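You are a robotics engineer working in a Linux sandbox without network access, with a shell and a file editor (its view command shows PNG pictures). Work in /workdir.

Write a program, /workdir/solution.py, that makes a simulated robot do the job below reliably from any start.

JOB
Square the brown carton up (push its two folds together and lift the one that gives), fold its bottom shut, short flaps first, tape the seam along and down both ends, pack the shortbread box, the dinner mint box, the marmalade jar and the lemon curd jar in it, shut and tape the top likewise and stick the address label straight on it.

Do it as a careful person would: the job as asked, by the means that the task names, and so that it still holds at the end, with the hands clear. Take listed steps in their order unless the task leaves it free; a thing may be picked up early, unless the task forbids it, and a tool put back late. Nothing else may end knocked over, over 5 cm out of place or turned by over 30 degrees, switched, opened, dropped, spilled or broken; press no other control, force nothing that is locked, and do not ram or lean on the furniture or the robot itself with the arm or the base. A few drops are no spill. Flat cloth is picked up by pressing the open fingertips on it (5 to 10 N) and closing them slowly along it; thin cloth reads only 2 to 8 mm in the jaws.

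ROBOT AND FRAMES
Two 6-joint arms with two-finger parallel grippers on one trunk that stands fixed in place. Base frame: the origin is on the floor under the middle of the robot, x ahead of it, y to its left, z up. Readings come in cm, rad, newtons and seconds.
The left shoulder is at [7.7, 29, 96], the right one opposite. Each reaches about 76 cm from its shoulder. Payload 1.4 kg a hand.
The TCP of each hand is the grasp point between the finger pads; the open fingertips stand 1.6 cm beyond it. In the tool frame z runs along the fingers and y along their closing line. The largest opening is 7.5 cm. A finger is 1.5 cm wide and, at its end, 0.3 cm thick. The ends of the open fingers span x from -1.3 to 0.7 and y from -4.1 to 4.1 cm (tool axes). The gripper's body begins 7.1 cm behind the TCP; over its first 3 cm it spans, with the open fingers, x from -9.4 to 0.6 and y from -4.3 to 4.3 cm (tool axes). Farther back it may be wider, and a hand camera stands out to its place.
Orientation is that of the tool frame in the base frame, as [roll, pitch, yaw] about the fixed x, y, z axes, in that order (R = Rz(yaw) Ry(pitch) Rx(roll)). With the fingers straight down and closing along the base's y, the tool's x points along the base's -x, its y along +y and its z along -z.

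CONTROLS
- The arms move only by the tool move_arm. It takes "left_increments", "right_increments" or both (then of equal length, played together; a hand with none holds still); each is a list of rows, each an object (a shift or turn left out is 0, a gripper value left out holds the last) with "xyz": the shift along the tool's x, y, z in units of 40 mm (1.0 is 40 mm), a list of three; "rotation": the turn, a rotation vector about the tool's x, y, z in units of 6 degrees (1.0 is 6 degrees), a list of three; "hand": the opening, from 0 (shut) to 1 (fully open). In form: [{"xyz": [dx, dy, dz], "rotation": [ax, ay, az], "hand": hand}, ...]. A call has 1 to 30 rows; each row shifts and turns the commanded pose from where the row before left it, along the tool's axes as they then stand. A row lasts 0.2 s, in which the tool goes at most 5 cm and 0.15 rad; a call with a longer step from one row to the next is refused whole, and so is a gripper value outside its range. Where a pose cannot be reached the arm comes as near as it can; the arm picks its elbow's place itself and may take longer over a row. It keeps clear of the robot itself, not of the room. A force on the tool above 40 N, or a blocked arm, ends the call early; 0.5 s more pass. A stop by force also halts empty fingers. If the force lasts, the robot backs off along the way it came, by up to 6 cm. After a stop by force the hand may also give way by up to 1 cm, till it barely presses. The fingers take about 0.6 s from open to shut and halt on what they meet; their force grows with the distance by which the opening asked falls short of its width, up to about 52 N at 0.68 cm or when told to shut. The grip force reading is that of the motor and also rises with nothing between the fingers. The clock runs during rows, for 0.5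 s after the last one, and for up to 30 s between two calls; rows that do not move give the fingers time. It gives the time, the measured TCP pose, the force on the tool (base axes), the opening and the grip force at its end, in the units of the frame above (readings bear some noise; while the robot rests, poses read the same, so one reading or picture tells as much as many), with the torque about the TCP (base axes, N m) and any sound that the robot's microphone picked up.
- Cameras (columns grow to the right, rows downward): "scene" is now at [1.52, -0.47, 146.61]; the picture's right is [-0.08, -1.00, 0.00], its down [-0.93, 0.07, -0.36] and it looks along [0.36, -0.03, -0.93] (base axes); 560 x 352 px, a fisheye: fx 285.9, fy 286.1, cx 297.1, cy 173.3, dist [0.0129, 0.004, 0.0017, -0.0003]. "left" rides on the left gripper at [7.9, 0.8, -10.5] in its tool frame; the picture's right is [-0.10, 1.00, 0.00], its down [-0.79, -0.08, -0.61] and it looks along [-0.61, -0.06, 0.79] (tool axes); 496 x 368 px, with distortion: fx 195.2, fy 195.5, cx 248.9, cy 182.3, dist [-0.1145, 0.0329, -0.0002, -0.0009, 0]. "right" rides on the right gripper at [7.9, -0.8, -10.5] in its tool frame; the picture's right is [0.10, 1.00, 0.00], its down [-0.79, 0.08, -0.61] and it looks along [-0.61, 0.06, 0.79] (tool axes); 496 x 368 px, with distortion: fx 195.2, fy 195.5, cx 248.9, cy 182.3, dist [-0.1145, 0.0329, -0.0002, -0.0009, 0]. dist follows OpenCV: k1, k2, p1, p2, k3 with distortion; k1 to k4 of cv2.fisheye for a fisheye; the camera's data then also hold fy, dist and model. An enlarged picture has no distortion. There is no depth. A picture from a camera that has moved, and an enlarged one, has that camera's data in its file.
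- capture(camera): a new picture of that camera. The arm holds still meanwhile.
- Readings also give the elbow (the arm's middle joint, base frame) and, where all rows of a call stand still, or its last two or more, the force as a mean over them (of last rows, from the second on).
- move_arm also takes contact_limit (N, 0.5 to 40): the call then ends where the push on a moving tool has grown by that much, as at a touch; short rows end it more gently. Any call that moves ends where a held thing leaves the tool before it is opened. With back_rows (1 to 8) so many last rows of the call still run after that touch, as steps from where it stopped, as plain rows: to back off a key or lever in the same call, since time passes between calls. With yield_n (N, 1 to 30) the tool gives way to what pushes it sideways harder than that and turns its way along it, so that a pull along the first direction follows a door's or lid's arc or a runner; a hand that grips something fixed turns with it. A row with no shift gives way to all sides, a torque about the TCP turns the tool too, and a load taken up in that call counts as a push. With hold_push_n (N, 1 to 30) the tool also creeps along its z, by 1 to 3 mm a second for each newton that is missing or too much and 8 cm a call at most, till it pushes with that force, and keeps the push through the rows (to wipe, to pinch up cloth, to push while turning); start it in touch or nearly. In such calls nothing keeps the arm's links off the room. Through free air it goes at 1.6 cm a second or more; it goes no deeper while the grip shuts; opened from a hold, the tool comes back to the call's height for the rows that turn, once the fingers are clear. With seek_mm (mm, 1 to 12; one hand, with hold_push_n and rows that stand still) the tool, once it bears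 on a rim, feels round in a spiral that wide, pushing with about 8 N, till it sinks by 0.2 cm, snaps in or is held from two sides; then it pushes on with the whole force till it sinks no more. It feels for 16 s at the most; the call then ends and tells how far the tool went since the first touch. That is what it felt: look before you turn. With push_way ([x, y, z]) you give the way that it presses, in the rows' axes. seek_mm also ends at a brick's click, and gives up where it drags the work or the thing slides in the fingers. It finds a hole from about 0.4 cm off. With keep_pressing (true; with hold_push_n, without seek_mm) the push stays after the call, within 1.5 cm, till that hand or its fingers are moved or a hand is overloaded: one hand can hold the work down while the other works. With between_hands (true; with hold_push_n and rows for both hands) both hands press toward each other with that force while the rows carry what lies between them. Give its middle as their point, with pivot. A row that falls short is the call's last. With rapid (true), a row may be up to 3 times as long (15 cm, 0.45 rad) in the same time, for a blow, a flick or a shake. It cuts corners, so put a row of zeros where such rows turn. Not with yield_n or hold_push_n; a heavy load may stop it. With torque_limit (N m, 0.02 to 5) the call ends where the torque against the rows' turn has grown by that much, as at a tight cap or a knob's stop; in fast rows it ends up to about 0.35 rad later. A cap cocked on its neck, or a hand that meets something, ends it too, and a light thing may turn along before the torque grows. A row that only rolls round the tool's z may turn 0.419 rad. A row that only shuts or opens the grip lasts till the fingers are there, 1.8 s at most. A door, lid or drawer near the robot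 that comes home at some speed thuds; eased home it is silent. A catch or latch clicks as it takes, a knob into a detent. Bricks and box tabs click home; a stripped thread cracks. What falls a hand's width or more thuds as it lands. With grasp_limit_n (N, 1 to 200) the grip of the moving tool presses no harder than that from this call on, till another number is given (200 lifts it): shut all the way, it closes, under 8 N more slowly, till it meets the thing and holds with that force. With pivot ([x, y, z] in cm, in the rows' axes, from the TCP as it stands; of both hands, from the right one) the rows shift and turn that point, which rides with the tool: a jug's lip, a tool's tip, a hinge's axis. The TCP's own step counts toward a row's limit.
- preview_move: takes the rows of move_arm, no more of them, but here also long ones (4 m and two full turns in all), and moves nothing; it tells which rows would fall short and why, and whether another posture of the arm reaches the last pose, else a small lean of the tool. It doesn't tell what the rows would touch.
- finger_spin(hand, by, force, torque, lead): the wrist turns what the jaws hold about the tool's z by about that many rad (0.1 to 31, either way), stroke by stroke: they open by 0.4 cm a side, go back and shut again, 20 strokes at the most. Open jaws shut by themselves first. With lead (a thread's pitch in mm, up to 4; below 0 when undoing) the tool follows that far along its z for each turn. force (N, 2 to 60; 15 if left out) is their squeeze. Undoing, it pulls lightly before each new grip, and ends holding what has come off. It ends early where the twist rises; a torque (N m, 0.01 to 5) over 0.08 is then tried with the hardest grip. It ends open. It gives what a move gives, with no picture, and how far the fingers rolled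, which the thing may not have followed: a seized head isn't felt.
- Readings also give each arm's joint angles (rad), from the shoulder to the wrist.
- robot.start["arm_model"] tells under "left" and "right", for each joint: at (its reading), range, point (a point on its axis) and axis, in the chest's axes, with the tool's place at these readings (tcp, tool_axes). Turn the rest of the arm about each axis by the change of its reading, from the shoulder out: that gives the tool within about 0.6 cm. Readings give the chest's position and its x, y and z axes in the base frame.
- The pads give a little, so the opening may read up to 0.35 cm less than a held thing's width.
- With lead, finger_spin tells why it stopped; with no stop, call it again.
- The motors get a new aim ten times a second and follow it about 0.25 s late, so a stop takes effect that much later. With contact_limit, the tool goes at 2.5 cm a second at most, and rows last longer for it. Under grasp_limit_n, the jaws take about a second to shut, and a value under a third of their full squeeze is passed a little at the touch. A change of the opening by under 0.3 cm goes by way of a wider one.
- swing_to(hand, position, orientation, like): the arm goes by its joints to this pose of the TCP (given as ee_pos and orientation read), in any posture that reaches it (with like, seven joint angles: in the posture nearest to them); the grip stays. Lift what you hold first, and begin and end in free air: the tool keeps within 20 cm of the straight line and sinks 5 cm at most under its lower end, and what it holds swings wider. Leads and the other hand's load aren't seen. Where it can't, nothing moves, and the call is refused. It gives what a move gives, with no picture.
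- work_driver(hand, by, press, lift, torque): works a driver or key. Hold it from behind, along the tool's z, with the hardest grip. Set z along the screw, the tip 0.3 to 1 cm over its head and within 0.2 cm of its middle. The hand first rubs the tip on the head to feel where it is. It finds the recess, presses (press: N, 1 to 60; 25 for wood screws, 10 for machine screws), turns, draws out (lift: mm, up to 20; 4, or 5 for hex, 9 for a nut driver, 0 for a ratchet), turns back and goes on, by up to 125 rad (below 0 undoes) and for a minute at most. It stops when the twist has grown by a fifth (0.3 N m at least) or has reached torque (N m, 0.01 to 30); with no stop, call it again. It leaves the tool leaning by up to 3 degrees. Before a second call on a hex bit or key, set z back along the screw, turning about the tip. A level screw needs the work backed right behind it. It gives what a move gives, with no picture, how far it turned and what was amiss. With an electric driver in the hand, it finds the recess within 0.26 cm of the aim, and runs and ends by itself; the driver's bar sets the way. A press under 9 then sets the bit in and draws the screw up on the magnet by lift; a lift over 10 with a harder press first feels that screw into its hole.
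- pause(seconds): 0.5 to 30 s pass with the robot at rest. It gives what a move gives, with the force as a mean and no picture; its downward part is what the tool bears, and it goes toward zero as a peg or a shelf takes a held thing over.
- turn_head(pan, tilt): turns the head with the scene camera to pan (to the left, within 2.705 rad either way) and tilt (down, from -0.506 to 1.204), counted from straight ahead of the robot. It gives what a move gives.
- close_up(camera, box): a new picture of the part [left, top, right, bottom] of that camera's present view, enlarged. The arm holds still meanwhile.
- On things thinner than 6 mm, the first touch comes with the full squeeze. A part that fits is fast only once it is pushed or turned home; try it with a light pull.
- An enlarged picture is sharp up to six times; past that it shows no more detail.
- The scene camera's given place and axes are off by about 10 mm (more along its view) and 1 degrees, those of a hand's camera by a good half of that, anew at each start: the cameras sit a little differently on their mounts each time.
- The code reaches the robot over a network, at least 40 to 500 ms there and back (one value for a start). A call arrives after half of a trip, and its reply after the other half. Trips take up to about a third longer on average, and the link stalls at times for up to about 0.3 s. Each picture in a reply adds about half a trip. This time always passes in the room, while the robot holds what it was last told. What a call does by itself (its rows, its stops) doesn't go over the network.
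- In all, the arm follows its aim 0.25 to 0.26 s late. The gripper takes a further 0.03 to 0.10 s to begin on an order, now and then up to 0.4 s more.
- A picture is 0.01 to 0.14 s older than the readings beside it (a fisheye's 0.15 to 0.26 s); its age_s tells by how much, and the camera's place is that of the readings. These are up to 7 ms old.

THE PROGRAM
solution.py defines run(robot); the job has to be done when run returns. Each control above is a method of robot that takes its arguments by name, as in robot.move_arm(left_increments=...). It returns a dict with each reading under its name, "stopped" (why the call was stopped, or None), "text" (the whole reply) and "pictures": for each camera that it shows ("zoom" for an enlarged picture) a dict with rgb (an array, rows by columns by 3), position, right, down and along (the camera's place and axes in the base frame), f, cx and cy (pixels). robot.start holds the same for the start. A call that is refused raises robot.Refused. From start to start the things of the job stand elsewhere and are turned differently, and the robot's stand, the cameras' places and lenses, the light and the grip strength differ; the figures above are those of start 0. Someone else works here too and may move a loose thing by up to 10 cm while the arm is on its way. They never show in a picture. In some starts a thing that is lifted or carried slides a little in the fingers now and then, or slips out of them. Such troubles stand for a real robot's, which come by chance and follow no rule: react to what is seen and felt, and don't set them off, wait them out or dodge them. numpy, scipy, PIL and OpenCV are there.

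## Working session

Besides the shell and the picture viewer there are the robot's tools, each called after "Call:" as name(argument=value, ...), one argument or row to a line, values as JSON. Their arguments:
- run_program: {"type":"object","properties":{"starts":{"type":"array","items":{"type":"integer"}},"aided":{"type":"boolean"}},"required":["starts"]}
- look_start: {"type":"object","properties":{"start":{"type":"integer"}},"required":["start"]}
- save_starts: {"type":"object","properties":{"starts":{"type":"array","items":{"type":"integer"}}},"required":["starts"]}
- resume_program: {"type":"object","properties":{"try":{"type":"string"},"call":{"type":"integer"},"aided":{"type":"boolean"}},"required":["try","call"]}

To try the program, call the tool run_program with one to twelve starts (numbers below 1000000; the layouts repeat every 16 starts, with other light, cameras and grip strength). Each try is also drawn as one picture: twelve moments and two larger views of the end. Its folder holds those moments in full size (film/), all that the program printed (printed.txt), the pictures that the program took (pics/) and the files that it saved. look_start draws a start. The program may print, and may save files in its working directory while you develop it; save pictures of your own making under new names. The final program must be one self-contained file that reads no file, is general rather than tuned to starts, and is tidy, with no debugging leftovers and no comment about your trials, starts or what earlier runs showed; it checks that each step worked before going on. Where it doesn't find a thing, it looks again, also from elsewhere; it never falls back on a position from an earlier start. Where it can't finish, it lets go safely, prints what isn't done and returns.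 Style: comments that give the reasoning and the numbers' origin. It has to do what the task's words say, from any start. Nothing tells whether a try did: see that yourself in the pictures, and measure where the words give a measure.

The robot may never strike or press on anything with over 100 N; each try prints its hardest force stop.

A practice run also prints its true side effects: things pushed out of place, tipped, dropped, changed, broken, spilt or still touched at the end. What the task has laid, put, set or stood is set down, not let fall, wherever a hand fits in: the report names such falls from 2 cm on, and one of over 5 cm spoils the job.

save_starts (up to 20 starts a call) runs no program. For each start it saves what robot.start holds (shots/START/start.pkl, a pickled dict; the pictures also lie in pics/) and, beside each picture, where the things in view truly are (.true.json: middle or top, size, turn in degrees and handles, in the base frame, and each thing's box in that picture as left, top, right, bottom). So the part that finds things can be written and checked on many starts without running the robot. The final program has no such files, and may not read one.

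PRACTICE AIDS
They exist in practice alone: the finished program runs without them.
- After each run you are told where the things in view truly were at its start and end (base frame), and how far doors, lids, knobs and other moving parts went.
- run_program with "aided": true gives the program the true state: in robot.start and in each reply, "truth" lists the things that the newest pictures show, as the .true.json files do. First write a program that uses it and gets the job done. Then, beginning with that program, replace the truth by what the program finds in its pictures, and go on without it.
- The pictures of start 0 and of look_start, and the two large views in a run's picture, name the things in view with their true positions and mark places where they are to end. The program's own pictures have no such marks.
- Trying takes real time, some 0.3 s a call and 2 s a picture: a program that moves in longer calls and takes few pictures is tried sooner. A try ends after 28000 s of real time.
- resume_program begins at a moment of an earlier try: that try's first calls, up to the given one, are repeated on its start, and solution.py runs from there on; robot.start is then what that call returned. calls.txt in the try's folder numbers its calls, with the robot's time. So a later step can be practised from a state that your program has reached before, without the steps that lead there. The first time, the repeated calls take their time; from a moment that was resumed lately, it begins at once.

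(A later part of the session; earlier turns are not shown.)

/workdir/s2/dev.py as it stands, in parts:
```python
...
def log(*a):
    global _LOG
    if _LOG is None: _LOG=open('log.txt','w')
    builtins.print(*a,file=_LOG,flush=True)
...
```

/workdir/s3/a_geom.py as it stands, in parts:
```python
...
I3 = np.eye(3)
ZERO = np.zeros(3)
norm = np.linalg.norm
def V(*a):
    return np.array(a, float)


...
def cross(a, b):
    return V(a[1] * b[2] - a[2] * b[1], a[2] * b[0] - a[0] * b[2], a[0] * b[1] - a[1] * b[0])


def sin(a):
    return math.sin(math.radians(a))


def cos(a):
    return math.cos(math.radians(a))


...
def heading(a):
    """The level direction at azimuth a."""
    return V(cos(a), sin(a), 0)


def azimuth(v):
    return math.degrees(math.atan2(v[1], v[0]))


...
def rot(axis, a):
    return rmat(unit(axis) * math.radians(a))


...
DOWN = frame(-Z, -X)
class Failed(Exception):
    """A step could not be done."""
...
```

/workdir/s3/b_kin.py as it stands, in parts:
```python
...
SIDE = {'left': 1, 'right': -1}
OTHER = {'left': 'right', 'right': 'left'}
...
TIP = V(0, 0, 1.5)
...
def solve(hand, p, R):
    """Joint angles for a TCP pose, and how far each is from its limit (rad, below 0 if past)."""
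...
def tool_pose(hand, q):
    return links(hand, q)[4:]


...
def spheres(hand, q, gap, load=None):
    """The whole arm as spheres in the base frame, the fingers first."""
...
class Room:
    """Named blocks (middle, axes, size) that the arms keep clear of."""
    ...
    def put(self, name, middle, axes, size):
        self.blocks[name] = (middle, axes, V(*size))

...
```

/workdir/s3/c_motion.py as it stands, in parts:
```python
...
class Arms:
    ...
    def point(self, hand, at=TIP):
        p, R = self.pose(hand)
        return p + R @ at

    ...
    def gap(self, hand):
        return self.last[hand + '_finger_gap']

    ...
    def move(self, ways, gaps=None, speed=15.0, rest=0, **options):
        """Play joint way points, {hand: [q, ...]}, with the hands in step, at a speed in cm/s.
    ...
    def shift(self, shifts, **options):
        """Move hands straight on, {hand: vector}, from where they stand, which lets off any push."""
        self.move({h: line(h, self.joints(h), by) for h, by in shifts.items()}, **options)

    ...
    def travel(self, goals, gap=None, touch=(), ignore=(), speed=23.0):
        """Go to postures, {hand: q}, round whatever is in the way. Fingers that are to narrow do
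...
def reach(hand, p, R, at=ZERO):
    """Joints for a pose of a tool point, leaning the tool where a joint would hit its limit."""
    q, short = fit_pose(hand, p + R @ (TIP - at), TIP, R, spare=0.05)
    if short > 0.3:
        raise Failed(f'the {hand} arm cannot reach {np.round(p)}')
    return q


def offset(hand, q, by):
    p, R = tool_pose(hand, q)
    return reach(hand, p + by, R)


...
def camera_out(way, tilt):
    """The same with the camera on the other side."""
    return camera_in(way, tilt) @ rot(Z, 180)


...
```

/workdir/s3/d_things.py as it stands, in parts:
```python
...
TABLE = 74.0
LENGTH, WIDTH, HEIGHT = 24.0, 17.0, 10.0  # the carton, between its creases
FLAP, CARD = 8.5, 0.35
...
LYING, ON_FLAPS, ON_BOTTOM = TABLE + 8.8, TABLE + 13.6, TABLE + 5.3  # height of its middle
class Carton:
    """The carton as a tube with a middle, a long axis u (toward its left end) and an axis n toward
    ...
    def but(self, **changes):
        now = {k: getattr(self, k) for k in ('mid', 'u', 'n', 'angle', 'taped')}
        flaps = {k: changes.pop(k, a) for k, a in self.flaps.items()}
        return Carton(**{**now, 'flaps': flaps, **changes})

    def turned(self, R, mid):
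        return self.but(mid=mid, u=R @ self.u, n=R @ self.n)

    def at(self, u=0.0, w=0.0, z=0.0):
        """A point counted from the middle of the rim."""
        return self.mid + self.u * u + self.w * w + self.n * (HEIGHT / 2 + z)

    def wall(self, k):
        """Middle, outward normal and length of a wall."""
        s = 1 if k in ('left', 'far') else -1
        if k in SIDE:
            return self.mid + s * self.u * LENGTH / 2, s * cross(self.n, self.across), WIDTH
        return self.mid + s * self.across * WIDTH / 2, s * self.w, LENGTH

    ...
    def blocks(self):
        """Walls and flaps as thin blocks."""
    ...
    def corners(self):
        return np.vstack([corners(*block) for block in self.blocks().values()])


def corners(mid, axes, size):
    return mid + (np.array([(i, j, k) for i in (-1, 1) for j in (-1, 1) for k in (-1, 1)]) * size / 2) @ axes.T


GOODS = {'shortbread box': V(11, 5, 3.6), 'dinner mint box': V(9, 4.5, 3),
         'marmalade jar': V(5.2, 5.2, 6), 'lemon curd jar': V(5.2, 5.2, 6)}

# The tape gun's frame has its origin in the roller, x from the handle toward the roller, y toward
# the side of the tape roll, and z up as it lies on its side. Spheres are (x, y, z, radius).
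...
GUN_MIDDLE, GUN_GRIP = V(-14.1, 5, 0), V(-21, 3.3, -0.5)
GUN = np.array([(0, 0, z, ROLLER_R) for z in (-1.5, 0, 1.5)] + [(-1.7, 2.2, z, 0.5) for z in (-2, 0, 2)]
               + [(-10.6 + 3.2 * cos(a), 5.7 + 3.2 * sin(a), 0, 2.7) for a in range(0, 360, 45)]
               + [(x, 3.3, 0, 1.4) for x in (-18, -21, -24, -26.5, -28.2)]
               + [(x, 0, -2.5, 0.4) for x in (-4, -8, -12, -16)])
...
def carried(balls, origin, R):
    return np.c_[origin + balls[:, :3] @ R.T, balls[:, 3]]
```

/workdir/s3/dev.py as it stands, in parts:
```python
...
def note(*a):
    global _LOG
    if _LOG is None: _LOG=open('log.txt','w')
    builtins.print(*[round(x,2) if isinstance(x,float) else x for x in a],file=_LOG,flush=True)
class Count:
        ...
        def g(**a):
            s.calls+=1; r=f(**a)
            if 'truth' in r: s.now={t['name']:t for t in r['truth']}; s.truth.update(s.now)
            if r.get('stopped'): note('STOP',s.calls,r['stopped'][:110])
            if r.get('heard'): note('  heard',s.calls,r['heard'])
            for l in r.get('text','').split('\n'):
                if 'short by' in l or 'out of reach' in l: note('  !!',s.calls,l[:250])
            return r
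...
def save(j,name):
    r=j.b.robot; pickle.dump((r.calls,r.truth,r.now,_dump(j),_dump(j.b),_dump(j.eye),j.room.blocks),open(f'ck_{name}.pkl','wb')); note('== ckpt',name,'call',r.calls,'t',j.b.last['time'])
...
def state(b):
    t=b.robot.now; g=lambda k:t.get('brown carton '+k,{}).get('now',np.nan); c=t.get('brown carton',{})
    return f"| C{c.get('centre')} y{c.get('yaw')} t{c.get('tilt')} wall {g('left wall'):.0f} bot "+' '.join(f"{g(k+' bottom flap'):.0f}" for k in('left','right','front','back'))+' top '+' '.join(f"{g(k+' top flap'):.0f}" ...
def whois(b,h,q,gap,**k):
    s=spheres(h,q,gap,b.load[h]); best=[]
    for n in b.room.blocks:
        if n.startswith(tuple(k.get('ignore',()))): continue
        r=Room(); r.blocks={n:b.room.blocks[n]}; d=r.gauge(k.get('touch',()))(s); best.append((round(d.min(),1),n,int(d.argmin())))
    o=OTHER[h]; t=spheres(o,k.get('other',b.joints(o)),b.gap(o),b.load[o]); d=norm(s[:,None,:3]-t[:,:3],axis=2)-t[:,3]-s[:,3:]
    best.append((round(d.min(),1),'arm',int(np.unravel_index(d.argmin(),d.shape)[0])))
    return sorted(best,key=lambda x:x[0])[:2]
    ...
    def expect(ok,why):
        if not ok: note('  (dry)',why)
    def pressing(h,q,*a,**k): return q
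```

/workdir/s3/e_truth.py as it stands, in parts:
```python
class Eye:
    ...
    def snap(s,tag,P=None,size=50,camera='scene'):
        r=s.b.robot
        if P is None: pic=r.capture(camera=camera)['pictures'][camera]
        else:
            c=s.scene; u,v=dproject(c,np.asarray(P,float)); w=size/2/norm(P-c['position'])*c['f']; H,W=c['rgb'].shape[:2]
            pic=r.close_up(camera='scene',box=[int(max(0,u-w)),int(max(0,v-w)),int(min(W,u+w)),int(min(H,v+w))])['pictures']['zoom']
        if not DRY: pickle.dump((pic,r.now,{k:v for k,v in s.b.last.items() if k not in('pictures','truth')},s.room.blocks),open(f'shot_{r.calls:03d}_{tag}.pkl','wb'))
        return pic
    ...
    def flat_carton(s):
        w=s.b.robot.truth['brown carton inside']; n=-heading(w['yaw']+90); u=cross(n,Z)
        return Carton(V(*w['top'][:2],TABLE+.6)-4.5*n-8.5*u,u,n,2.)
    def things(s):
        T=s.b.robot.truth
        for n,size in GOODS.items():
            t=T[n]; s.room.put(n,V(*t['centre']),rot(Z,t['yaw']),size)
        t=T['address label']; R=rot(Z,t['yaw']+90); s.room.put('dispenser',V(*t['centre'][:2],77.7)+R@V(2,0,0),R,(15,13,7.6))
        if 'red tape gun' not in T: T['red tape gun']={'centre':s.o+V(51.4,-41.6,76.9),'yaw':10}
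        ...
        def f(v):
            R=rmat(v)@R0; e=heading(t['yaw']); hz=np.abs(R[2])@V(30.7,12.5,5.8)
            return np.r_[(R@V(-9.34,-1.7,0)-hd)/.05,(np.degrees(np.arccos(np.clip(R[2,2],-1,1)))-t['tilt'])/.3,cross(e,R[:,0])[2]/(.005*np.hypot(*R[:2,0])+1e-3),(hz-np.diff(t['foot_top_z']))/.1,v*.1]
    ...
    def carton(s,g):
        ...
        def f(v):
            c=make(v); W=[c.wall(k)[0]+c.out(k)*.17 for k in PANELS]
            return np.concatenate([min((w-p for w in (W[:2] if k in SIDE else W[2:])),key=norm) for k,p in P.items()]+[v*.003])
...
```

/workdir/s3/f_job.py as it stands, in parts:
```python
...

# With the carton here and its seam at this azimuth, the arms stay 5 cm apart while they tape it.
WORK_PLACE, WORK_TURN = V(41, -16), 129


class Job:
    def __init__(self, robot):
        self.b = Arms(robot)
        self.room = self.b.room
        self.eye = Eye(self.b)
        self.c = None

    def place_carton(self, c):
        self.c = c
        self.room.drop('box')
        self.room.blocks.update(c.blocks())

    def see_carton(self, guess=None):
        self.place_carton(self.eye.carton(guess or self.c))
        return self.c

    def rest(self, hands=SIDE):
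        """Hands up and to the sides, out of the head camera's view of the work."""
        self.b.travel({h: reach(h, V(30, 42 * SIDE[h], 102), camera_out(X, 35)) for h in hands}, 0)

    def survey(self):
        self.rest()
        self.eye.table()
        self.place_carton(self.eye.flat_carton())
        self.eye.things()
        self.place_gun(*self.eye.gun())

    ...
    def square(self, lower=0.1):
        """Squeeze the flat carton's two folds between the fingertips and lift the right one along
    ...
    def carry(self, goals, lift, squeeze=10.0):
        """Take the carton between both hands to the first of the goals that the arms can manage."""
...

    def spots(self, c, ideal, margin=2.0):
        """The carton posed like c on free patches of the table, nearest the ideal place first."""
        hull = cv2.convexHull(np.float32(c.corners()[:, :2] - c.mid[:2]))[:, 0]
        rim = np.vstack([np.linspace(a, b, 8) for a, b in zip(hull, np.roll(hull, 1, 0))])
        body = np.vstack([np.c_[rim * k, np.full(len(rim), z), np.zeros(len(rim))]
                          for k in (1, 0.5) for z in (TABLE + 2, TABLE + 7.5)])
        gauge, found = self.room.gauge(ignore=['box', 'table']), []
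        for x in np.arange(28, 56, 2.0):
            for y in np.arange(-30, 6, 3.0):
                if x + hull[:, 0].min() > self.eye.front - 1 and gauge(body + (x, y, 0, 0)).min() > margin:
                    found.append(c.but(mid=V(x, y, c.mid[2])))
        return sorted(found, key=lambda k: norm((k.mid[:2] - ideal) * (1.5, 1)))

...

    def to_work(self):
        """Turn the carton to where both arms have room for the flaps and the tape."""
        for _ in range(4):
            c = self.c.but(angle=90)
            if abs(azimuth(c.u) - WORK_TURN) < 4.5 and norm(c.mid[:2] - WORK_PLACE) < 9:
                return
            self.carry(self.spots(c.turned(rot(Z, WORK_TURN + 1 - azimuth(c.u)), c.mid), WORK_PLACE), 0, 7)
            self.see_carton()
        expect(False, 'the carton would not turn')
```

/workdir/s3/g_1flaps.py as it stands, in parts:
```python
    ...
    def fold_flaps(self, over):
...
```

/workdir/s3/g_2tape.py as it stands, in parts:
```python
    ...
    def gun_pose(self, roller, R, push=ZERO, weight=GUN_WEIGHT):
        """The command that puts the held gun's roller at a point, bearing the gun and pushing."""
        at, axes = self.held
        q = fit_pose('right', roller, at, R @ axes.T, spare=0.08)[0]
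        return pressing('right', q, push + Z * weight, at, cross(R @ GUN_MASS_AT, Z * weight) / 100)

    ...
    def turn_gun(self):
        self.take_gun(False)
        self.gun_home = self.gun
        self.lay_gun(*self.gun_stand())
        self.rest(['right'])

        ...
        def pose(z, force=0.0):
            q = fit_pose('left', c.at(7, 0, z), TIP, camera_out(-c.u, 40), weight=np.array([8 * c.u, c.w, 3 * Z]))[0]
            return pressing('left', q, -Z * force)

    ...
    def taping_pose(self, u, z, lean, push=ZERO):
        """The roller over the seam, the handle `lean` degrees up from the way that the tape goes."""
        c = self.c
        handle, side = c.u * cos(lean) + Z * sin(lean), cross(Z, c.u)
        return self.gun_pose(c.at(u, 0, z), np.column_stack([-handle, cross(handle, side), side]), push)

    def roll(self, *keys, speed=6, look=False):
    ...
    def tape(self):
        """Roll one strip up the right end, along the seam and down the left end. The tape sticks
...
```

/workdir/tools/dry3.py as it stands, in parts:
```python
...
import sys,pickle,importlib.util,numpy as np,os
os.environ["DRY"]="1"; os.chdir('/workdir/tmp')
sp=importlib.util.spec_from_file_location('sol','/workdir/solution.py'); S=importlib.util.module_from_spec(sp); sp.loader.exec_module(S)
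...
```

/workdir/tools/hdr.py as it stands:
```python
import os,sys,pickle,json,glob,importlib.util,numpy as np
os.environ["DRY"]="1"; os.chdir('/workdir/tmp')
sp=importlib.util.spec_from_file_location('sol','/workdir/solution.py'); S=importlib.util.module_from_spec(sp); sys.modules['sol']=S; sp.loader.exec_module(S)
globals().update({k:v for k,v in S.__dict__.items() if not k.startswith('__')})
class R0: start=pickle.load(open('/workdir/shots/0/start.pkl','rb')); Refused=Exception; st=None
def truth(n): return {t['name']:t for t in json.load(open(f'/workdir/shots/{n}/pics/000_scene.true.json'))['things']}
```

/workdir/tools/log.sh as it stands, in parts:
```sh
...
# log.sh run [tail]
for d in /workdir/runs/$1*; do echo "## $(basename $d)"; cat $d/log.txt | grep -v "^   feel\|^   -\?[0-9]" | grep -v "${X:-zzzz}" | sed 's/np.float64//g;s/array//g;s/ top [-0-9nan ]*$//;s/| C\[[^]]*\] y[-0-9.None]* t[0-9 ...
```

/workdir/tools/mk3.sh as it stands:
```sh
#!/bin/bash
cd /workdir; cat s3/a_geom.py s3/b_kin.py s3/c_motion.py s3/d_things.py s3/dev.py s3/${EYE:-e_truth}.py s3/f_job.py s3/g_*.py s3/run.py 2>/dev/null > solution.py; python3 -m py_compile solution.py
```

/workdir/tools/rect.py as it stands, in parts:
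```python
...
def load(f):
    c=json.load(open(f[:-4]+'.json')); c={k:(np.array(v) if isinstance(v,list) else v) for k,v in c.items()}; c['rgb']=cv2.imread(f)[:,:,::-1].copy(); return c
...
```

```bash
cd /workdir; cat > s3/g_3pack.py <<'E'

    # ------------------------------------------------------------ the goods

    def pinches(self, name, packing):
        """Ways to pinch a thing where it stands, the best first, as (score, hand, posture). For
        packing the hand has to stand as it will in the carton: upright on a box, tilted 40 on a jar."""
        mid, axes, size = self.room.blocks[name]
        jar, found = abs(size[0] - size[1]) < 0.1, []
        for hand in SIDE:
            gauge = self.room.gauge(ignore=[name])
            if jar:
                outward = azimuth(mid - V(6, 30 * SIDE[hand], 0))
                ways = [(heading(outward + a), tilt, 0, 0, abs(a) / 300 + abs(tilt - 40) / 200)
                        for a in range(-120, 121, 15) for tilt in ((40,) if packing else (0, 20, 40, 50))]
            elif packing:
                ways = [(s * axes[:, 0], 0, lean, size[0] / 2 - 3.1, abs(lean) / 30)
                        for s in (1, -1) for lean in (0, 6, -6)]
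            else:
                ways = [(rot(Z, skew) @ axes[:, 0] * s, tilt, lean, along, (abs(lean) + abs(skew) + 2 * abs(along)) / 30)
                        for s in (1, -1) for tilt in (0, 15, 30, 46) for along in (0, -2, 2)
                        for lean, skew in ((0, 0), (7, 0), (-7, 0), (10, 12), (10, -12), (-10, 12), (-10, -12))]
            for way, tilt, lean, along, cost in ways:
                R = rot(way, lean) @ camera_out(way, tilt)
                tip = V(*mid[:2], TABLE + (2.6 if size[2] > 4.5 else 1.2 + abs(lean) / 30)) + way * along
                p = tip - R @ TIP + jar * way * TIP[2] * sin(tilt)
                q, slack = solve(hand, p, R)
                above, slack_above = solve(hand, p + Z * 7, R)
                spare = min(slack.min(), slack_above.min())
                if spare > 0.08:
                    clear = min(gauge(spheres(hand, k, 7.5)).min() for k in (q, above))
                    if clear > 0.4:
                        found.append((min(clear, 0.9) + 3 * min(spare, 0.25) - cost - 0.3 * (hand == 'right'), hand, q))
        return sorted(found, key=lambda f: -f[0])

    def pick(self, name, packing):
        """Pinch a thing and lift it. Returns the hand and the thing's pose in its axes."""
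        b = self.b
        for _ in range(4):
            ways = self.pinches(name, packing)
            if not ways:
                return None
            _, hand, q = ways[0]
            self.rest([OTHER[hand]])
            b.travel({hand: offset(hand, q, Z * 7)}, 7.5)
            # It may have been moved while the arm was on its way.
            moved = self.eye.thing(name, hand)
            if norm(moved) < 2:
                break
        else:
            raise Failed(f'the {name} does not stay put')
        q = offset(hand, q, moved)
        b.move({hand: [offset(hand, q, Z * z) for z in (5, 2.5, 0)]}, speed=9)
        mid, axes, size = self.room.blocks[name]
        b.grip(hand, 0, grasp_limit_n=25)
        note('pinch', name, hand, b.gap(hand), b.point(hand) - mid)
        if not DRY and not size[1] - 0.8 < b.gap(hand) < size[1] + 1.6:
            b.grip(hand, 7.5)
            b.shift({hand: Z * 7})
            raise Failed(f'the {name} is not in the hand')
        p, R = b.pose(hand)
        del self.room.blocks[name]
        balls = np.array([(x, 0, z, min(size[1:]) / 2 + 0.3) for x in np.linspace(-1, 1, 3) * (size[0] - size[1]) / 2
                          for z in (-0.4, 0.4)])
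        held = R.T @ (mid - p), R.T @ axes, size
        b.load[hand] = carried(balls, *held[:2])
        b.move({hand: [pressing(hand, offset(hand, q, Z * z), Z * GOODS_WEIGHT, ZERO) for z in (0, 3.5, 7)]}, speed=12)
        return hand, held

    def set_down(self, hand, q, height, opening):
        """Lower what the hand holds from `height` to the posture q, let go and rise again."""
        b = self.b
        way = [offset(hand, q, Z * z) for z in np.linspace(height, 0, int(height / 3) + 2)]
        b.travel({hand: pressing(hand, way[0], Z * GOODS_WEIGHT, ZERO)})
        b.move({hand: [pressing(hand, k, Z * GOODS_WEIGHT, ZERO) for k in way[1:-1]]}, speed=12)
        b.move({hand: [offset(hand, q, -Z * 0.3)]}, speed=5)
        short = b.point(hand) - (lambda p, R: p + R @ TIP)(*tool_pose(hand, q))
        note('set', short, b.gap(hand), state(b)[:50])
        if short[2] > 1.5:
            b.move({hand: way[::-1]}, speed=12)
            return False
        b.grip(hand, min(7.5, b.gap(hand) + opening), grasp_limit_n=200)
        b.load[hand] = None
        b.move({hand: way[-2::-1]}, speed=14)
        return True

    def bring(self, name, free=()):
        """Stand a thing where it can be taken for packing, clear of the blocks in `free` too."""
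        b, was = self.b, self.room.blocks[name]
        ways = self.pinches(name, False)
        expect(ways, f'no hand can take the {name}')
        self.new_place(name, *ways[0][1:], free)
        hand, (at, axes, size) = self.pick(name, False)
        p, R = b.pose(hand)
        p = p - Z * (p + R @ at - was[0])[2]
        self.room.blocks[name] = (p + R @ at, R @ axes, size)
        q, block = self.new_place(name, hand, solve(hand, p, R)[0], free)
        del self.room.blocks[name]
        expect(self.set_down(hand, q, 7, 3), f'the {name} did not reach the table')
        self.room.blocks[name] = block

    def new_place(self, name, hand, q, free):
        """For a thing pinched at posture q: the posture that sets it down in a better place, and its block there."""
        mid, axes, size = was = self.room.blocks.pop(name)
        p, R = tool_pose(hand, q)
        others = Room()
        others.blocks = {**self.room.blocks, **dict(free)}
        around, gauge = others.gauge(ignore=['table']), self.room.gauge()
        balls = np.array([(x, 0, 0, size[1] / 2 + 0.5) for x in np.linspace(-1, 1, 3) * (size[0] - size[1]) / 2])
        options = []
        for x in np.arange(max(self.eye.front + 4, 24), 62, 3):
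            for y in np.arange(self.eye.side + 98, -45, -3):
                for turn in (0, 30, -30, 60, -60, 90, -90):
                    there, T = V(x, y, mid[2]), rot(Z, turn)
                    body = carried(balls, there, T @ axes)
                    clear = min(around(body).min(), body[:, 0].min() - self.eye.front, self.eye.side + 100 - body[:, 1].max())
                    if clear > 2:
                        options.append((min(clear, 4.5) - 0.06 * norm(there[:2] - V(40, 22)) - abs(turn) / 150, there, T))
        best = (-99, None)
        for score, there, T in sorted(options, key=lambda o: -o[0]):
            if score < best[0]:
                break
            q, slack = solve(hand, there + T @ (p - mid), T @ R)
            if slack.min() < 0.15 or gauge(spheres(hand, q, 7.5)).min() < 0.5:
                continue
            self.room.blocks[name] = block = (there, T @ axes, size)
            score -= 0 if self.pinches(name, True) else 4
            del self.room.blocks[name]
            if score > best[0]:
                best = (score, (q, block))
        self.room.blocks[name] = was
        expect(best[1], f'there is no free place for the {name}')
        note('place', name, hand, best[0], mid, best[1][1][0])
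        return best[1]

    def pack(self, name):
        """Put a thing in its place in the carton. With its camera the hand is 20 cm long, so it only
        fits in lengthwise; it leans 8 degrees so that the fingers' roots clear the side wall."""
        b = self.b
        for _ in range(3):
            taken = self.pick(name, True)
            if taken:
                break
            self.bring(name)
        else:
            raise Failed(f'the {name} cannot be taken')
        hand, (at, axes, size) = taken
        c = self.c
        u, w = SLOTS[name]
        R = rot(c.u, math.copysign(8, w)) @ camera_out(-c.u, 40 if abs(size[0] - size[1]) < 0.1 else 0)
        q = reach(hand, c.at(u, w, CARD + 0.3 + size[2] / 2 - HEIGHT), R, at)
        note('pack', name, whois(b, hand, q, size[1] + 1), whois(b, hand, offset(hand, q, Z * 10), size[1]),
             solve(hand, *tool_pose(hand, q))[1].min())
        expect(self.set_down(hand, q, 20.5, 1.2), f'the {name} did not reach the bottom of the carton')
        self.eye.snap('packed', camera=hand)
        self.rest([hand])

    def make_room(self):
        """Stand aside the goods that are too near the left fold, or where the carton is to be worked on."""
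        c = self.c
        fold = c.mid + c.u * LENGTH / 2 - c.across * WIDTH / 2
        free = {'fold': (V(*(fold + c.u * 3)[:2], TABLE), c.axes, V(9, 20, 10)),
                'work': (V(*WORK_PLACE, TABLE), rot(Z, 128), V(27, 22, 20))}
        zone = Room()
        zone.blocks = free
        for name in GOODS:
            mid, axes, size = self.room.blocks[name]
            balls = np.array([(x, 0, 0, size[1] / 2) for x in np.linspace(-1, 1, 3) * (size[0] - size[1]) / 2])
            if zone.gauge()(carried(balls, mid, axes)).min() < 0:
                self.bring(name, free.items())
        self.rest()
E
python3 - <<'E'
def sub(f,a,b):
    s=open(f).read(); assert a in s,(f,a); open(f,'w').write(s.replace(a,b,1))
sub('s3/d_things.py',"# The tape gun's frame","""GOODS_WEIGHT = 1.5
# Their places in the carton (along u, along w), in packing order: the jars side by side at the right end.
SLOTS = {'marmalade jar': (-8, 3.5), 'lemon curd jar': (-7.7, -3.5), 'shortbread box': (2, 3.4), 'dinner mint box': (1.1, -3.4)}

# The tape gun's frame""")
s=open('s3/f_job.py').read()
i=s.index('    def to_work(self):')
s=s[:i]+'''    def work_score(self, c):
        """How much room (cm, up to 3) the right arm and the gun have for taping a carton that stands like c."""
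        gauge, score = self.room.gauge(ignore=['box', 'gun', 'table']), 3.0
        grip = rot(Y, -12) @ rot(Z, 180) @ DOWN
        for u, z, lean in ((-17, -5, 110), (-11, 1.6, 78), (8, 1.6, 72), (14, -4.2, 42), (16, -4.2, 65)):
            roller, R = c.at(u, 0, z), gun_axes(c, lean)
            q, slack = solve('right', roller + R @ GUN_GRIP, R @ grip)
            score = min(score, 12 * slack.min(), gauge(np.vstack([spheres('right', q, 2.5), carried(GUN, roller, R)])).min())
        return score

    def to_work(self):
        """Slide the carton to where both arms have room for the flaps and the tape. They stay 6 cm
        apart there if the seam points as `work_turn` says."""
        for tries in range(4):
            c = self.c.but(angle=90)
            if tries and -3 < azimuth(c.u) - work_turn(c.mid) < 7 and self.work_score(c) > good - 1.5:
                return
            goals = [(self.work_score(k), k) for k in self.spots(c, WORK_PLACE, work_turn)[:60]]
            expect(goals, 'there is no room on the table to work on the carton')
            good = max(g[0] for g in goals)
            note('work', good, len(goals))
            self.carry([k for score, k in goals if score > good - 0.7], 0, 8)
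            self.see_carton()
            if DRY: return
        expect(False, 'the carton would not turn')

    def turn_over(self):
        c = self.c
        self.place_carton(Carton(c.mid, c.u, -c.n, taped=True))
        self.quarter_turn(LYING)
        self.see_carton()
        self.quarter_turn(ON_BOTTOM)
        self.see_carton()
'''
i=s.index('    def spots(self'); k=s.index('    def work_score')
s=s[:i]+'''    def spots(self, c, ideal, turn):
        """The carton, posed like c but for its azimuth turn(place), on free patches of the table,
        nearest the ideal place first."""
        c = c.turned(rot(Z, -azimuth(c.u)), c.mid)
        hull = cv2.convexHull(np.float32(c.corners()[:, :2] - c.mid[:2]))[:, 0]
        rim = np.vstack([np.linspace(a, b, 8) for a, b in zip(hull, np.roll(hull, 1, 0))])
        body = np.vstack([np.c_[rim * k, np.full(len(rim), z), np.zeros(len(rim))]
                          for k in (1, 0.5) for z in (TABLE + 2, TABLE + 7.5)])
        gauge, found = self.room.gauge(ignore=['box', 'table']), []
        for x in np.arange(28, 56, 2.0):
            for y in np.arange(-30, 6, 2.0):
                R = rot(Z, turn(V(x, y)))
                there = carried(body, V(x, y, 0), R)
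                if there[:, 0].min() > self.eye.front - 1 and gauge(there).min() > 2:
                    found.append(c.turned(R, V(x, y, c.mid[2])))
        return sorted(found, key=lambda k: norm((k.mid[:2] - ideal) * (1.5, 1)))

    def quarter_turn(self, height):
        """Turn the carton a quarter about its long axis, its near side going up."""
        c = self.c.but(angle=90)
        self.carry(self.spots(c.turned(rot(c.u, 90), V(0, 0, height)), V(36, -8), lambda place: 88), 2.0)

'''+s[k:]
s=s.replace('''# With the carton here and its seam at this azimuth, the arms stay 5 cm apart while they tape it.
WORK_PLACE, WORK_TURN = V(41, -16), 129
''','''WORK_PLACE = V(41, -15)


def work_turn(place):
    """The seam's azimuth at which, by the arms' model, they stay 6 cm apart while they tape."""
    return 127.5 + 0.45 * (place[0] - 40) + (place[1] + 12)


def gun_axes(c, lean):
    """The gun over a carton's seam, its handle `lean` degrees up from the way that the tape goes."""
    handle, side = c.u * cos(lean) + Z * sin(lean), cross(Z, c.u)
    return np.column_stack([-handle, cross(handle, side), side])
''')
s=s.replace('''        self.b.travel({h: reach(h, V(30, 42 * SIDE[h], 102), camera_out(X, 35)) for h in hands}, 0)
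''','''        goals = {h: reach(h, V(30, 42 * SIDE[h], 102), camera_out(X, 35)) for h in hands}
        goals = {h: q for h, q in goals.items() if norm(q - self.b.told[h]) > 0.2}
        if goals:
            self.b.travel(goals, 0)
''')
open('s3/f_job.py','w').write(s)
sub('s3/g_2tape.py','''        """The roller over the seam, the handle `lean` degrees up from the way that the tape goes."""
        c = self.c
        handle, side = c.u * cos(lean) + Z * sin(lean), cross(Z, c.u)
        return self.gun_pose(c.at(u, 0, z), np.column_stack([-handle, cross(handle, side), side]), push)''','''        return self.gun_pose(self.c.at(u, 0, z), gun_axes(self.c, lean), push)''')
open('s3/e_truth.py','a').write('''
    def thing(s,name,hand):
        s.snap('thing',camera=hand); t=s.b.robot.now.get(name); was=s.room.blocks[name]
        if DRY or t is None: return ZERO
        s.room.put(name,V(*t['centre']),rot(Z,t['yaw']),GOODS[name]); return (V(*t['centre'])-was[0])*(1,1,0)
''')
E
cat > s3/run.py <<'E'
def run(robot):
    j=Job(Count(robot)); j.survey(); j.make_room(); j.square(); save(j,'square')
    j.quarter_turn(ON_FLAPS); j.see_carton(); save(j,'stand')
    j.to_work(); save(j,'work')
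    j.fold_flaps(135); save(j,'flaps0')
    j.turn_gun(); save(j,'gun')
    j.tape(); save(j,'taped0')
    j.turn_over(); save(j,'over')
    for n in SLOTS: j.pack(n); j.see_carton(); save(j,n[:4])
    j.to_work(); save(j,'work1')
    j.fold_flaps(117); save(j,'flaps1')
    j.tape(); save(j,'taped1')
E
cp s3/run.py s3/run_main.txt; tools/mk3.sh; time timeout 500 python3 tools/dry3.py 0 2>&1| tail -4; grep -a "carry\|far side\|stand\|work\|pack\|place\|pinch" tmp/log.txt | sed 's/np.float64//g' | cut -c1-190
```

```text
  File "/workdir/solution.py", line 1283, in bring
    self.new_place(name, *ways[0][1:], free)
                          ~~~~^^^
IndexError: list index out of range
carry [40.  -8.  87.6] 88 [0.23, 0.15]
== ckpt stand call 42 t 61.2
work 3.0 23
carry [ 44.  -16.   87.6] 125 [0.25, 0.08]
carry [ 44.  -14.   87.6] 127 [0.25, 0.12]
== ckpt work call 47 t 70.6
stand 5.77 [ 61.2 -33.9  76.9] 42.0
far side 4.66 (9, 125, 62)
carry [44.  -8.  82.8] 88 [0.23, -0.0]
carry [ 44.  -10.   82.8] 88 [0.23, -0.0]
carry [44.  -6.  82.8] 88 [0.23, 0.03]
carry [ 44.  -12.   82.8] 88 [0.23, -0.0]
carry [44.  -4.  82.8] 88 [0.23, 0.06]
carry [ 44.  -14.   82.8] 88 [0.23, -0.0]
carry [44.  -2.  82.8] 88 [0.22, 0.06]
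carry [44.   0.  82.8] 88 [0.1, 0.06]
carry [46.  -8.  82.8] 88 [0.23, -0.0]
carry [ 46.  -10.   82.8] 88 [0.23, -0.0]
carry [46.  -6.  82.8] 88 [0.23, -0.0]
carry [ 46.  -12.   82.8] 88 [0.23, -0.0]
carry [46.  -4.  82.8] 88 [0.22, 0.04]
carry [44.   2.  82.8] 88 [0.1, 0.06]
carry [40.  -8.  79.3] 88 [0.23, 0.11]
pinch marmalade jar left 0.0 [ 1.   0.1 -0.4]
pack marmalade jar [(-1.5, 'box wall far', 13), (-1.3, 'box flap far', 14)] [(-0.9, 'box flap far', 13), (1.1, 'box flap right', 57)] 0.12
pinch lemon curd jar left 0.0 [ 1.   0.1 -0.4]
pack lemon curd jar [(-1.5, 'box wall near', 29), (-1.3, 'box flap near', 30)] [(-1.1, 'box flap near', 29), (1.4, 'box flap right', 58)] 1.21
place shortbread box left 4.44 [65.5 14.  75.8] [40.  23.  75.8]
pinch shortbread box left 0.0 [-0.  -0.  -0.3]
place shortbread box left 4.44 [65.5 14.  75.8] [40.  23.  75.8]
pinch shortbread box left 0.0 [-0.2  2.4 -0.6]
pack shortbread box [(-1.3, 'box floor', 57), (-0.7, 'table', 57)] [(0.9, 'box flap far', 13), (2.3, 'box flap left', 56)] 0.05
real	0m20.488s
user	0m20.394s
sys	0m0.136s
```

```bash
cd /workdir; python3 - <<'E'
def sub(f,a,b):
    s=open(f).read(); assert a in s,(f,a); open(f,'w').write(s.replace(a,b,1))
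f='s3/g_3pack.py'
sub(f,"        for hand in SIDE:\n            gauge = self.room.gauge(ignore=[name])","        gauge = self.room.gauge(ignore=[name])\n        for hand in [self.packer] if packing else SIDE:")
sub(f,"ways = [(s * axes[:, 0], 0, lean, size[0] / 2 - 3.1, abs(lean) / 30)","ways = [(s * axes[:, 0], 6, lean, size[0] / 2 - 2.4, abs(lean) / 30)")
sub(f,"upright on a box, tilted 40 on a jar","tilted by 6 on a box, by 40 on a jar")
s=open(f).read(); i=s.index('    def pack(self')
s=s[:i]+'''    def slot(self, name, hand):
        """Where a thing's middle goes in the carton, and the hand's axes there. With its camera the hand
        is 20 cm long, so it only fits in lengthwise; it leans so that the fingers' roots clear the side wall."""
        c, (u, w), size = self.c, SLOTS[name], GOODS[name]
        R = rot(c.u, math.copysign(8, -w)) @ camera_out(-SIDE[hand] * c.u, 40 if 'jar' in name else 6)
        return c.at(u * SIDE[hand], w, CARD + 0.3 + size[2] / 2 - HEIGHT), R

    def pack(self, name):
        b = self.b
        for _ in range(3):
            taken = self.pick(name, True)
            if taken:
                break
            self.bring(name)
        else:
            raise Failed(f'the {name} cannot be taken')
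        hand, (at, axes, size) = taken
        q = reach(hand, *self.slot(name, hand), at)
        note('pack', name, hand, whois(b, hand, q, size[1] + 1), whois(b, hand, offset(hand, q, Z * 10), size[1]),
             solve(hand, *tool_pose(hand, q))[1].min())
        expect(self.set_down(hand, q, 20.5, 1.2), f'the {name} did not reach the bottom of the carton')
        self.eye.snap('packed', camera=hand)
        self.rest([hand])

    def choose_packer(self):
        """The left hand packs if it reaches into the carton well enough, else the right one."""
        def spare(hand):
            poses = [(*self.slot(name, hand), 0 if 'jar' in name else 3) for name in SLOTS]
            return min(solve(hand, p - SIDE[hand] * self.c.u * along, R)[1].min() for p, R, along in poses)
        self.packer = 'left' if spare('left') > min(0.0, spare('right')) else 'right'
        note('packer', self.packer, spare('left'), spare('right'))

    def make_room(self):
        """Stand aside the goods that are behind the carton or too near its left fold."""
        c = self.c
        fold = c.mid + c.u * LENGTH / 2 - c.across * WIDTH / 2
        zone = Room()
        zone.blocks = {'fold': (V(*(fold + c.u * 2.5)[:2], TABLE), c.axes, V(8, 20, 18)),
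                       'behind': (V(50, fold[1] - 50, TABLE), I3, V(100, 100, 20))}
        for name in sorted(GOODS, key=lambda n: self.room.blocks[n][0][0]):
            if zone.gauge()(outline(*self.room.blocks[name])).min() < 0:
                self.bring(name, zone.blocks)
        self.rest()
'''
s=s.replace('''        balls = np.array([(x, 0, z, min(size[1:]) / 2 + 0.3) for x in np.linspace(-1, 1, 3) * (size[0] - size[1]) / 2
                          for z in (-0.4, 0.4)])
''','').replace("carried(balls, *held[:2])","outline(*held) + (0, 0, 0, 0.4)")
s=s.replace('''        balls = np.array([(x, 0, 0, size[1] / 2 + 0.5) for x in np.linspace(-1, 1, 3) * (size[0] - size[1]) / 2])
''','').replace("body = carried(balls, there, T @ axes)","body = outline(there, T @ axes, size)").replace("if clear > 2:","if clear > 2.2:").replace("min(clear, 4.5) - 0.06 * norm(there[:2] - V(40, 22))","min(clear, 5) - 0.06 * norm(there[:2] - V(38, 25))")
s=s.replace("min(around(body).min(), body[:, 0].min() - self.eye.front, self.eye.side + 100 - body[:, 1].max())","min(around(body).min(), body[:, 0].min() - self.eye.front, self.eye.side + 102 - body[:, 1].max())")
open(f,'w').write(s)
open('s3/d_things.py','a').write('''
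def outline(mid, axes, size):
    """One of the goods as three spheres in a row."""
    return carried(np.array([(k * (size[0] - size[1]) / 2, 0, 0, size[1] / 2) for k in (-1, 0, 1)]), mid, axes)

''')
sub('s3/f_job.py',"        self.c = None\n","        self.c = None\n        self.packer = 'left'\n")
sub('s3/f_job.py',"def quarter_turn(self, height):","def quarter_turn(self, height, ideal=V(36, -8)):")
sub('s3/f_job.py',"V(36, -8), lambda place: 88)","ideal, lambda place: 88)")
sub('s3/f_job.py',"self.quarter_turn(ON_BOTTOM)","self.quarter_turn(ON_BOTTOM, V(32, -2))")
sub('s3/run.py',"j.turn_over();","j.turn_over(); j.choose_packer();")
E
cp s3/run.py s3/run_main.txt; tools/mk3.sh; time timeout 500 python3 tools/dry3.py 0 2>&1| tail -4; grep -a "carry\|far side\|stand\|work\|pack\|place" tmp/log.txt | sed 's/np.float64//g' | cut -c1-190 | awk '/^carry/{c++; l=$0; next} {if(c)print c,l; c=0; print}'
```

```text
  File "/workdir/solution.py", line 1287, in bring
    self.new_place(name, *ways[0][1:], free)
                          ~~~~^^^
IndexError: list index out of range
place shortbread box left 3.45 [65.5 14.  75.8] [34.  26.  75.8]
place shortbread box left 3.45 [65.5 14.  75.8] [34.  26.  75.8]
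real	0m1.215s
user	0m1.228s
sys	0m0.089s
```

```bash
cd /workdir; cat > tools/goods3.py <<'E'
exec(open('/workdir/tools/hdr.py').read())
T=truth(0); t=T['dinner mint box']; mid=V(*t['centre']); a=heading(t['yaw'])
for s in(1,-1):
 for tilt in (40,46,50):
  for along in(0,-2.5):
    o=[]
    for lean,skew in((7,0),(-7,0),(12,0),(-12,0),(10,12),(10,-12),(-10,12),(-10,-12),(10,20),(-10,20)):
        way=rot(Z,skew)@a*s; R=rot(way,lean)@camera_out(way,tilt); p=V(*mid[:2],75.5)+way*along-R@TIP
        o.append(f"{solve('left',p,R)[1].min():.2f}/{solve('left',p+Z*7,R)[1].min():.2f}")
    if s<0: print(s,tilt,along,*o)
E
python3 tools/goods3.py
```

```text
-1 40 0 -0.47/-0.55 -0.88/-0.97 -0.33/-0.41 -1.03/-1.11 -0.32/-0.40 -0.53/-0.61 -0.70/-0.79 -1.29/-1.38 -0.32/-0.40 -0.56/-0.65
-1 40 -2.5 -0.22/-0.31 -0.65/-0.74 -0.08/-0.16 -0.81/-0.89 -0.03/-0.12 -0.34/-0.42 -0.43/-0.52 -1.12/-1.22 -0.01/-0.10 -0.27/-0.36
-1 46 0 -0.24/-0.31 -0.62/-0.69 -0.11/-0.17 -0.76/-0.83 -0.06/-0.12 -0.35/-0.42 -0.42/-0.49 -1.07/-1.14 -0.05/-0.11 -0.27/-0.34
-1 46 -2.5 0.00/-0.07 -0.40/-0.47 0.14/0.07 -0.54/-0.62 0.22/0.16 -0.16/-0.23 -0.15/-0.22 -0.91/-0.99 0.26/0.19 0.02/-0.05
-1 50 0 -0.10/-0.15 -0.46/-0.52 0.02/-0.02 -0.59/-0.65 0.09/0.05 -0.24/-0.29 -0.24/-0.29 -0.92/-0.98 0.12/0.08 -0.09/-0.14
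-1 50 -2.5 0.14/0.09 -0.24/-0.30 0.27/0.22 -0.37/-0.43 0.38/0.33 -0.06/-0.11 0.03/-0.03 -0.77/-0.83 0.42/0.38 0.20/0.15
```

```bash
cd /workdir; python3 - <<'E'
def sub(f,a,b):
    s=open(f).read(); assert a in s,(f,a); open(f,'w').write(s.replace(a,b,1))
f='s3/g_3pack.py'
sub(f,'''for tilt in (0, 15, 30, 46) for along in (0, -2, 2)
                        for lean, skew in ((0, 0), (7, 0), (-7, 0), (10, 12), (10, -12), (-10, 12), (-10, -12))]''','''for tilt in (0, 15, 30, 42, 49) for along in (0, -1.5, -3, 2)
                        for lean, skew in ((0, 0), (7, 0), (-7, 0), (10, 10), (-10, -10), (10, 18), (-10, -18))]''')
sub(f,"if spare > 0.08:","if spare > 0.05:")
E
tools/mk3.sh; cat > tools/dryall.sh <<'E'
#!/bin/bash
# dryall.sh layouts... : compact dry-run summary
cd /workdir
one(){ n=$1; mkdir -p tmp/d$n; r=$(DRYDIR=/workdir/tmp/d$n timeout 400 python3 tools/dry3.py $n 2>&1 | tail -1); 
(echo "#$n $r"; grep -a "${G:-carry\|far side\|stand \|^work\|packer\|^pack\|place}" tmp/d$n/log.txt | sed 's/np.float64//g;s/  */ /g;s/\[ /[/g;s/\. / /g;s/\.\]/]/g' | awk '/^carry/{c++; l=$0; next} {if(c)print c,l; c=0; if($0!=p)print; p=$0} END{if(c)print c,l}' | cut -c1-${W:-150}) > tmp/d$n/sum.txt; }
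export -f one; printf "%s\n" "$@" | xargs -P2 -I{} bash -c 'one {}'; for n in "$@"; do cat tmp/d$n/sum.txt; done
E
chmod +x tools/dryall.sh; sed -i "s#os.chdir('/workdir/tmp')#os.chdir(os.environ.get('DRYDIR','/workdir/tmp'))#" tools/dry3.py; tools/dryall.sh 0 5
```

```text
#0 TypeError: 'NoneType' object is not subscriptable
 (dry) there is no free place for the shortbread box
#5 TypeError: 'NoneType' object is not subscriptable
 (dry) there is no free place for the dinner mint box
```

```bash
cd /workdir; sed -i 's/gauge(spheres(hand, q, 7.5)).min() < 0.5:/gauge(spheres(hand, q, 7.5)).min() < 0.2:/' s3/g_3pack.py; tools/mk3.sh; tools/dryall.sh 0 5
```

```text
#0 IndexError: list index out of range
place shortbread box left 3.45 [65.5 14 75.8] [34 26 75.8]
#5 dry ok 606 s 229 calls
place dinner mint box right -1.83 [59.6 -24.6 75.5] [30 20 75.5]
7 carry [32 -8 87.6] 88 [0.22, 0.12]
== ckpt stand call 54 t 91.0
work 3.0 60
1 carry [40 -16 87.6] 124 [0.25, 0.21]
stand 10.15 [52.2 -59.5 76.9] 12.0
far side 4.94 (9, 110, 62)
15 carry [30 -14 79.3] 88 [-0.05, 0.17]
packer left 0.45 0.71
pack marmalade jar left [(-0.0, 'box wall far', 13), (-0.0, 'box flap far', 13)] [(0.8, 'box flap far', 11), (1.0, 'box flap right', 57)] 1.2
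pack lemon curd jar left [(-0.0, 'box wall near', 29), (-0.0, 'box flap near', 29)] [(0.8, 'box flap near', 27), (1.3, 'box flap right', 57)] 1.1
place shortbread box left 4.36 [57 5.1 75.8] [45 17 75.8]
pack shortbread box left [(-0.8, 'box floor', 59), (-0.2, 'table', 57)] [(1.1, 'box flap far', 11), (2.5, 'box flap right', 31)] 0.54
pack dinner mint box left [(-0.8, 'box floor', 57), (-0.2, 'table', 57)] [(1.4, 'box flap near', 29), (2.6, 'box flap right', 15)] 0.52
work 2.42 60
3 carry [44 -6 79.3] 135 [0.25, -0.02]
far side 4.51 (9, 140, 62)
```

```bash
cd /workdir; cat > tools/goods3.py <<'E'
exec(open('/workdir/tools/hdr.py').read())
j=Job(Count(R0())); j.b.robot.truth=truth(0); T=truth(0)
j.eye.o=ZERO; j.room.put('table',V(60,-9,69),I3,(60,102,10)); j.place_carton(j.eye.flat_carton()); j.eye.things()
t=T['dinner mint box']; mid=V(*t['centre']); a=heading(t['yaw'])
for tilt in (42,49):
  for along in(-1.5,-3):
    for lean,skew in((7,0),(10,10),(10,18)):
        way=rot(Z,skew)@-a; R=rot(way,lean)@camera_out(way,tilt); p=V(*mid[:2],75.2+lean/30)+way*along-R@TIP
        q,s=solve('left',p,R); print(tilt,along,lean,skew,round(s.min(),2),whois(j.b,'left',q,7.5,ignore=['dinner']))
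E
python3 tools/goods3.py | sed 's/np.float64//g'
```

```text
42 -1.5 7 0 -0.24 [(-0.1, 'box wall left', 16), (-0.1, 'box wall far', 17)]
42 -1.5 10 10 -0.07 [(0.0, 'box wall left', 18), (0.0, 'box wall far', 18)]
42 -1.5 10 18 -0.04 [(0.1, 'box wall far', 18), (0.5, 'table', 16)]
42 -3 7 0 -0.1 [(-0.2, 'box wall left', 16), (0.3, 'box wall near', 16)]
42 -3 10 10 0.1 [(-0.0, 'box wall left', 16), (0.0, 'box wall far', 16)]
42 -3 10 18 0.14 [(-0.0, 'box wall far', 16), (0.1, 'box wall left', 18)]
49 -1.5 7 0 0.01 [(0.0, 'box wall left', 18), (0.1, 'box wall far', 18)]
49 -1.5 10 10 0.21 [(-0.1, 'box wall far', 18), (-0.0, 'box wall left', 18)]
49 -1.5 10 18 0.26 [(-0.1, 'box wall far', 18), (0.5, 'table', 16)]
49 -3 7 0 0.15 [(-0.1, 'box wall left', 16), (0.3, 'box wall far', 17)]
49 -3 10 10 0.38 [(-0.1, 'box wall left', 18), (0.0, 'box wall far', 17)]
49 -3 10 18 0.44 [(-0.1, 'box wall left', 18), (-0.1, 'box wall far', 18)]
```

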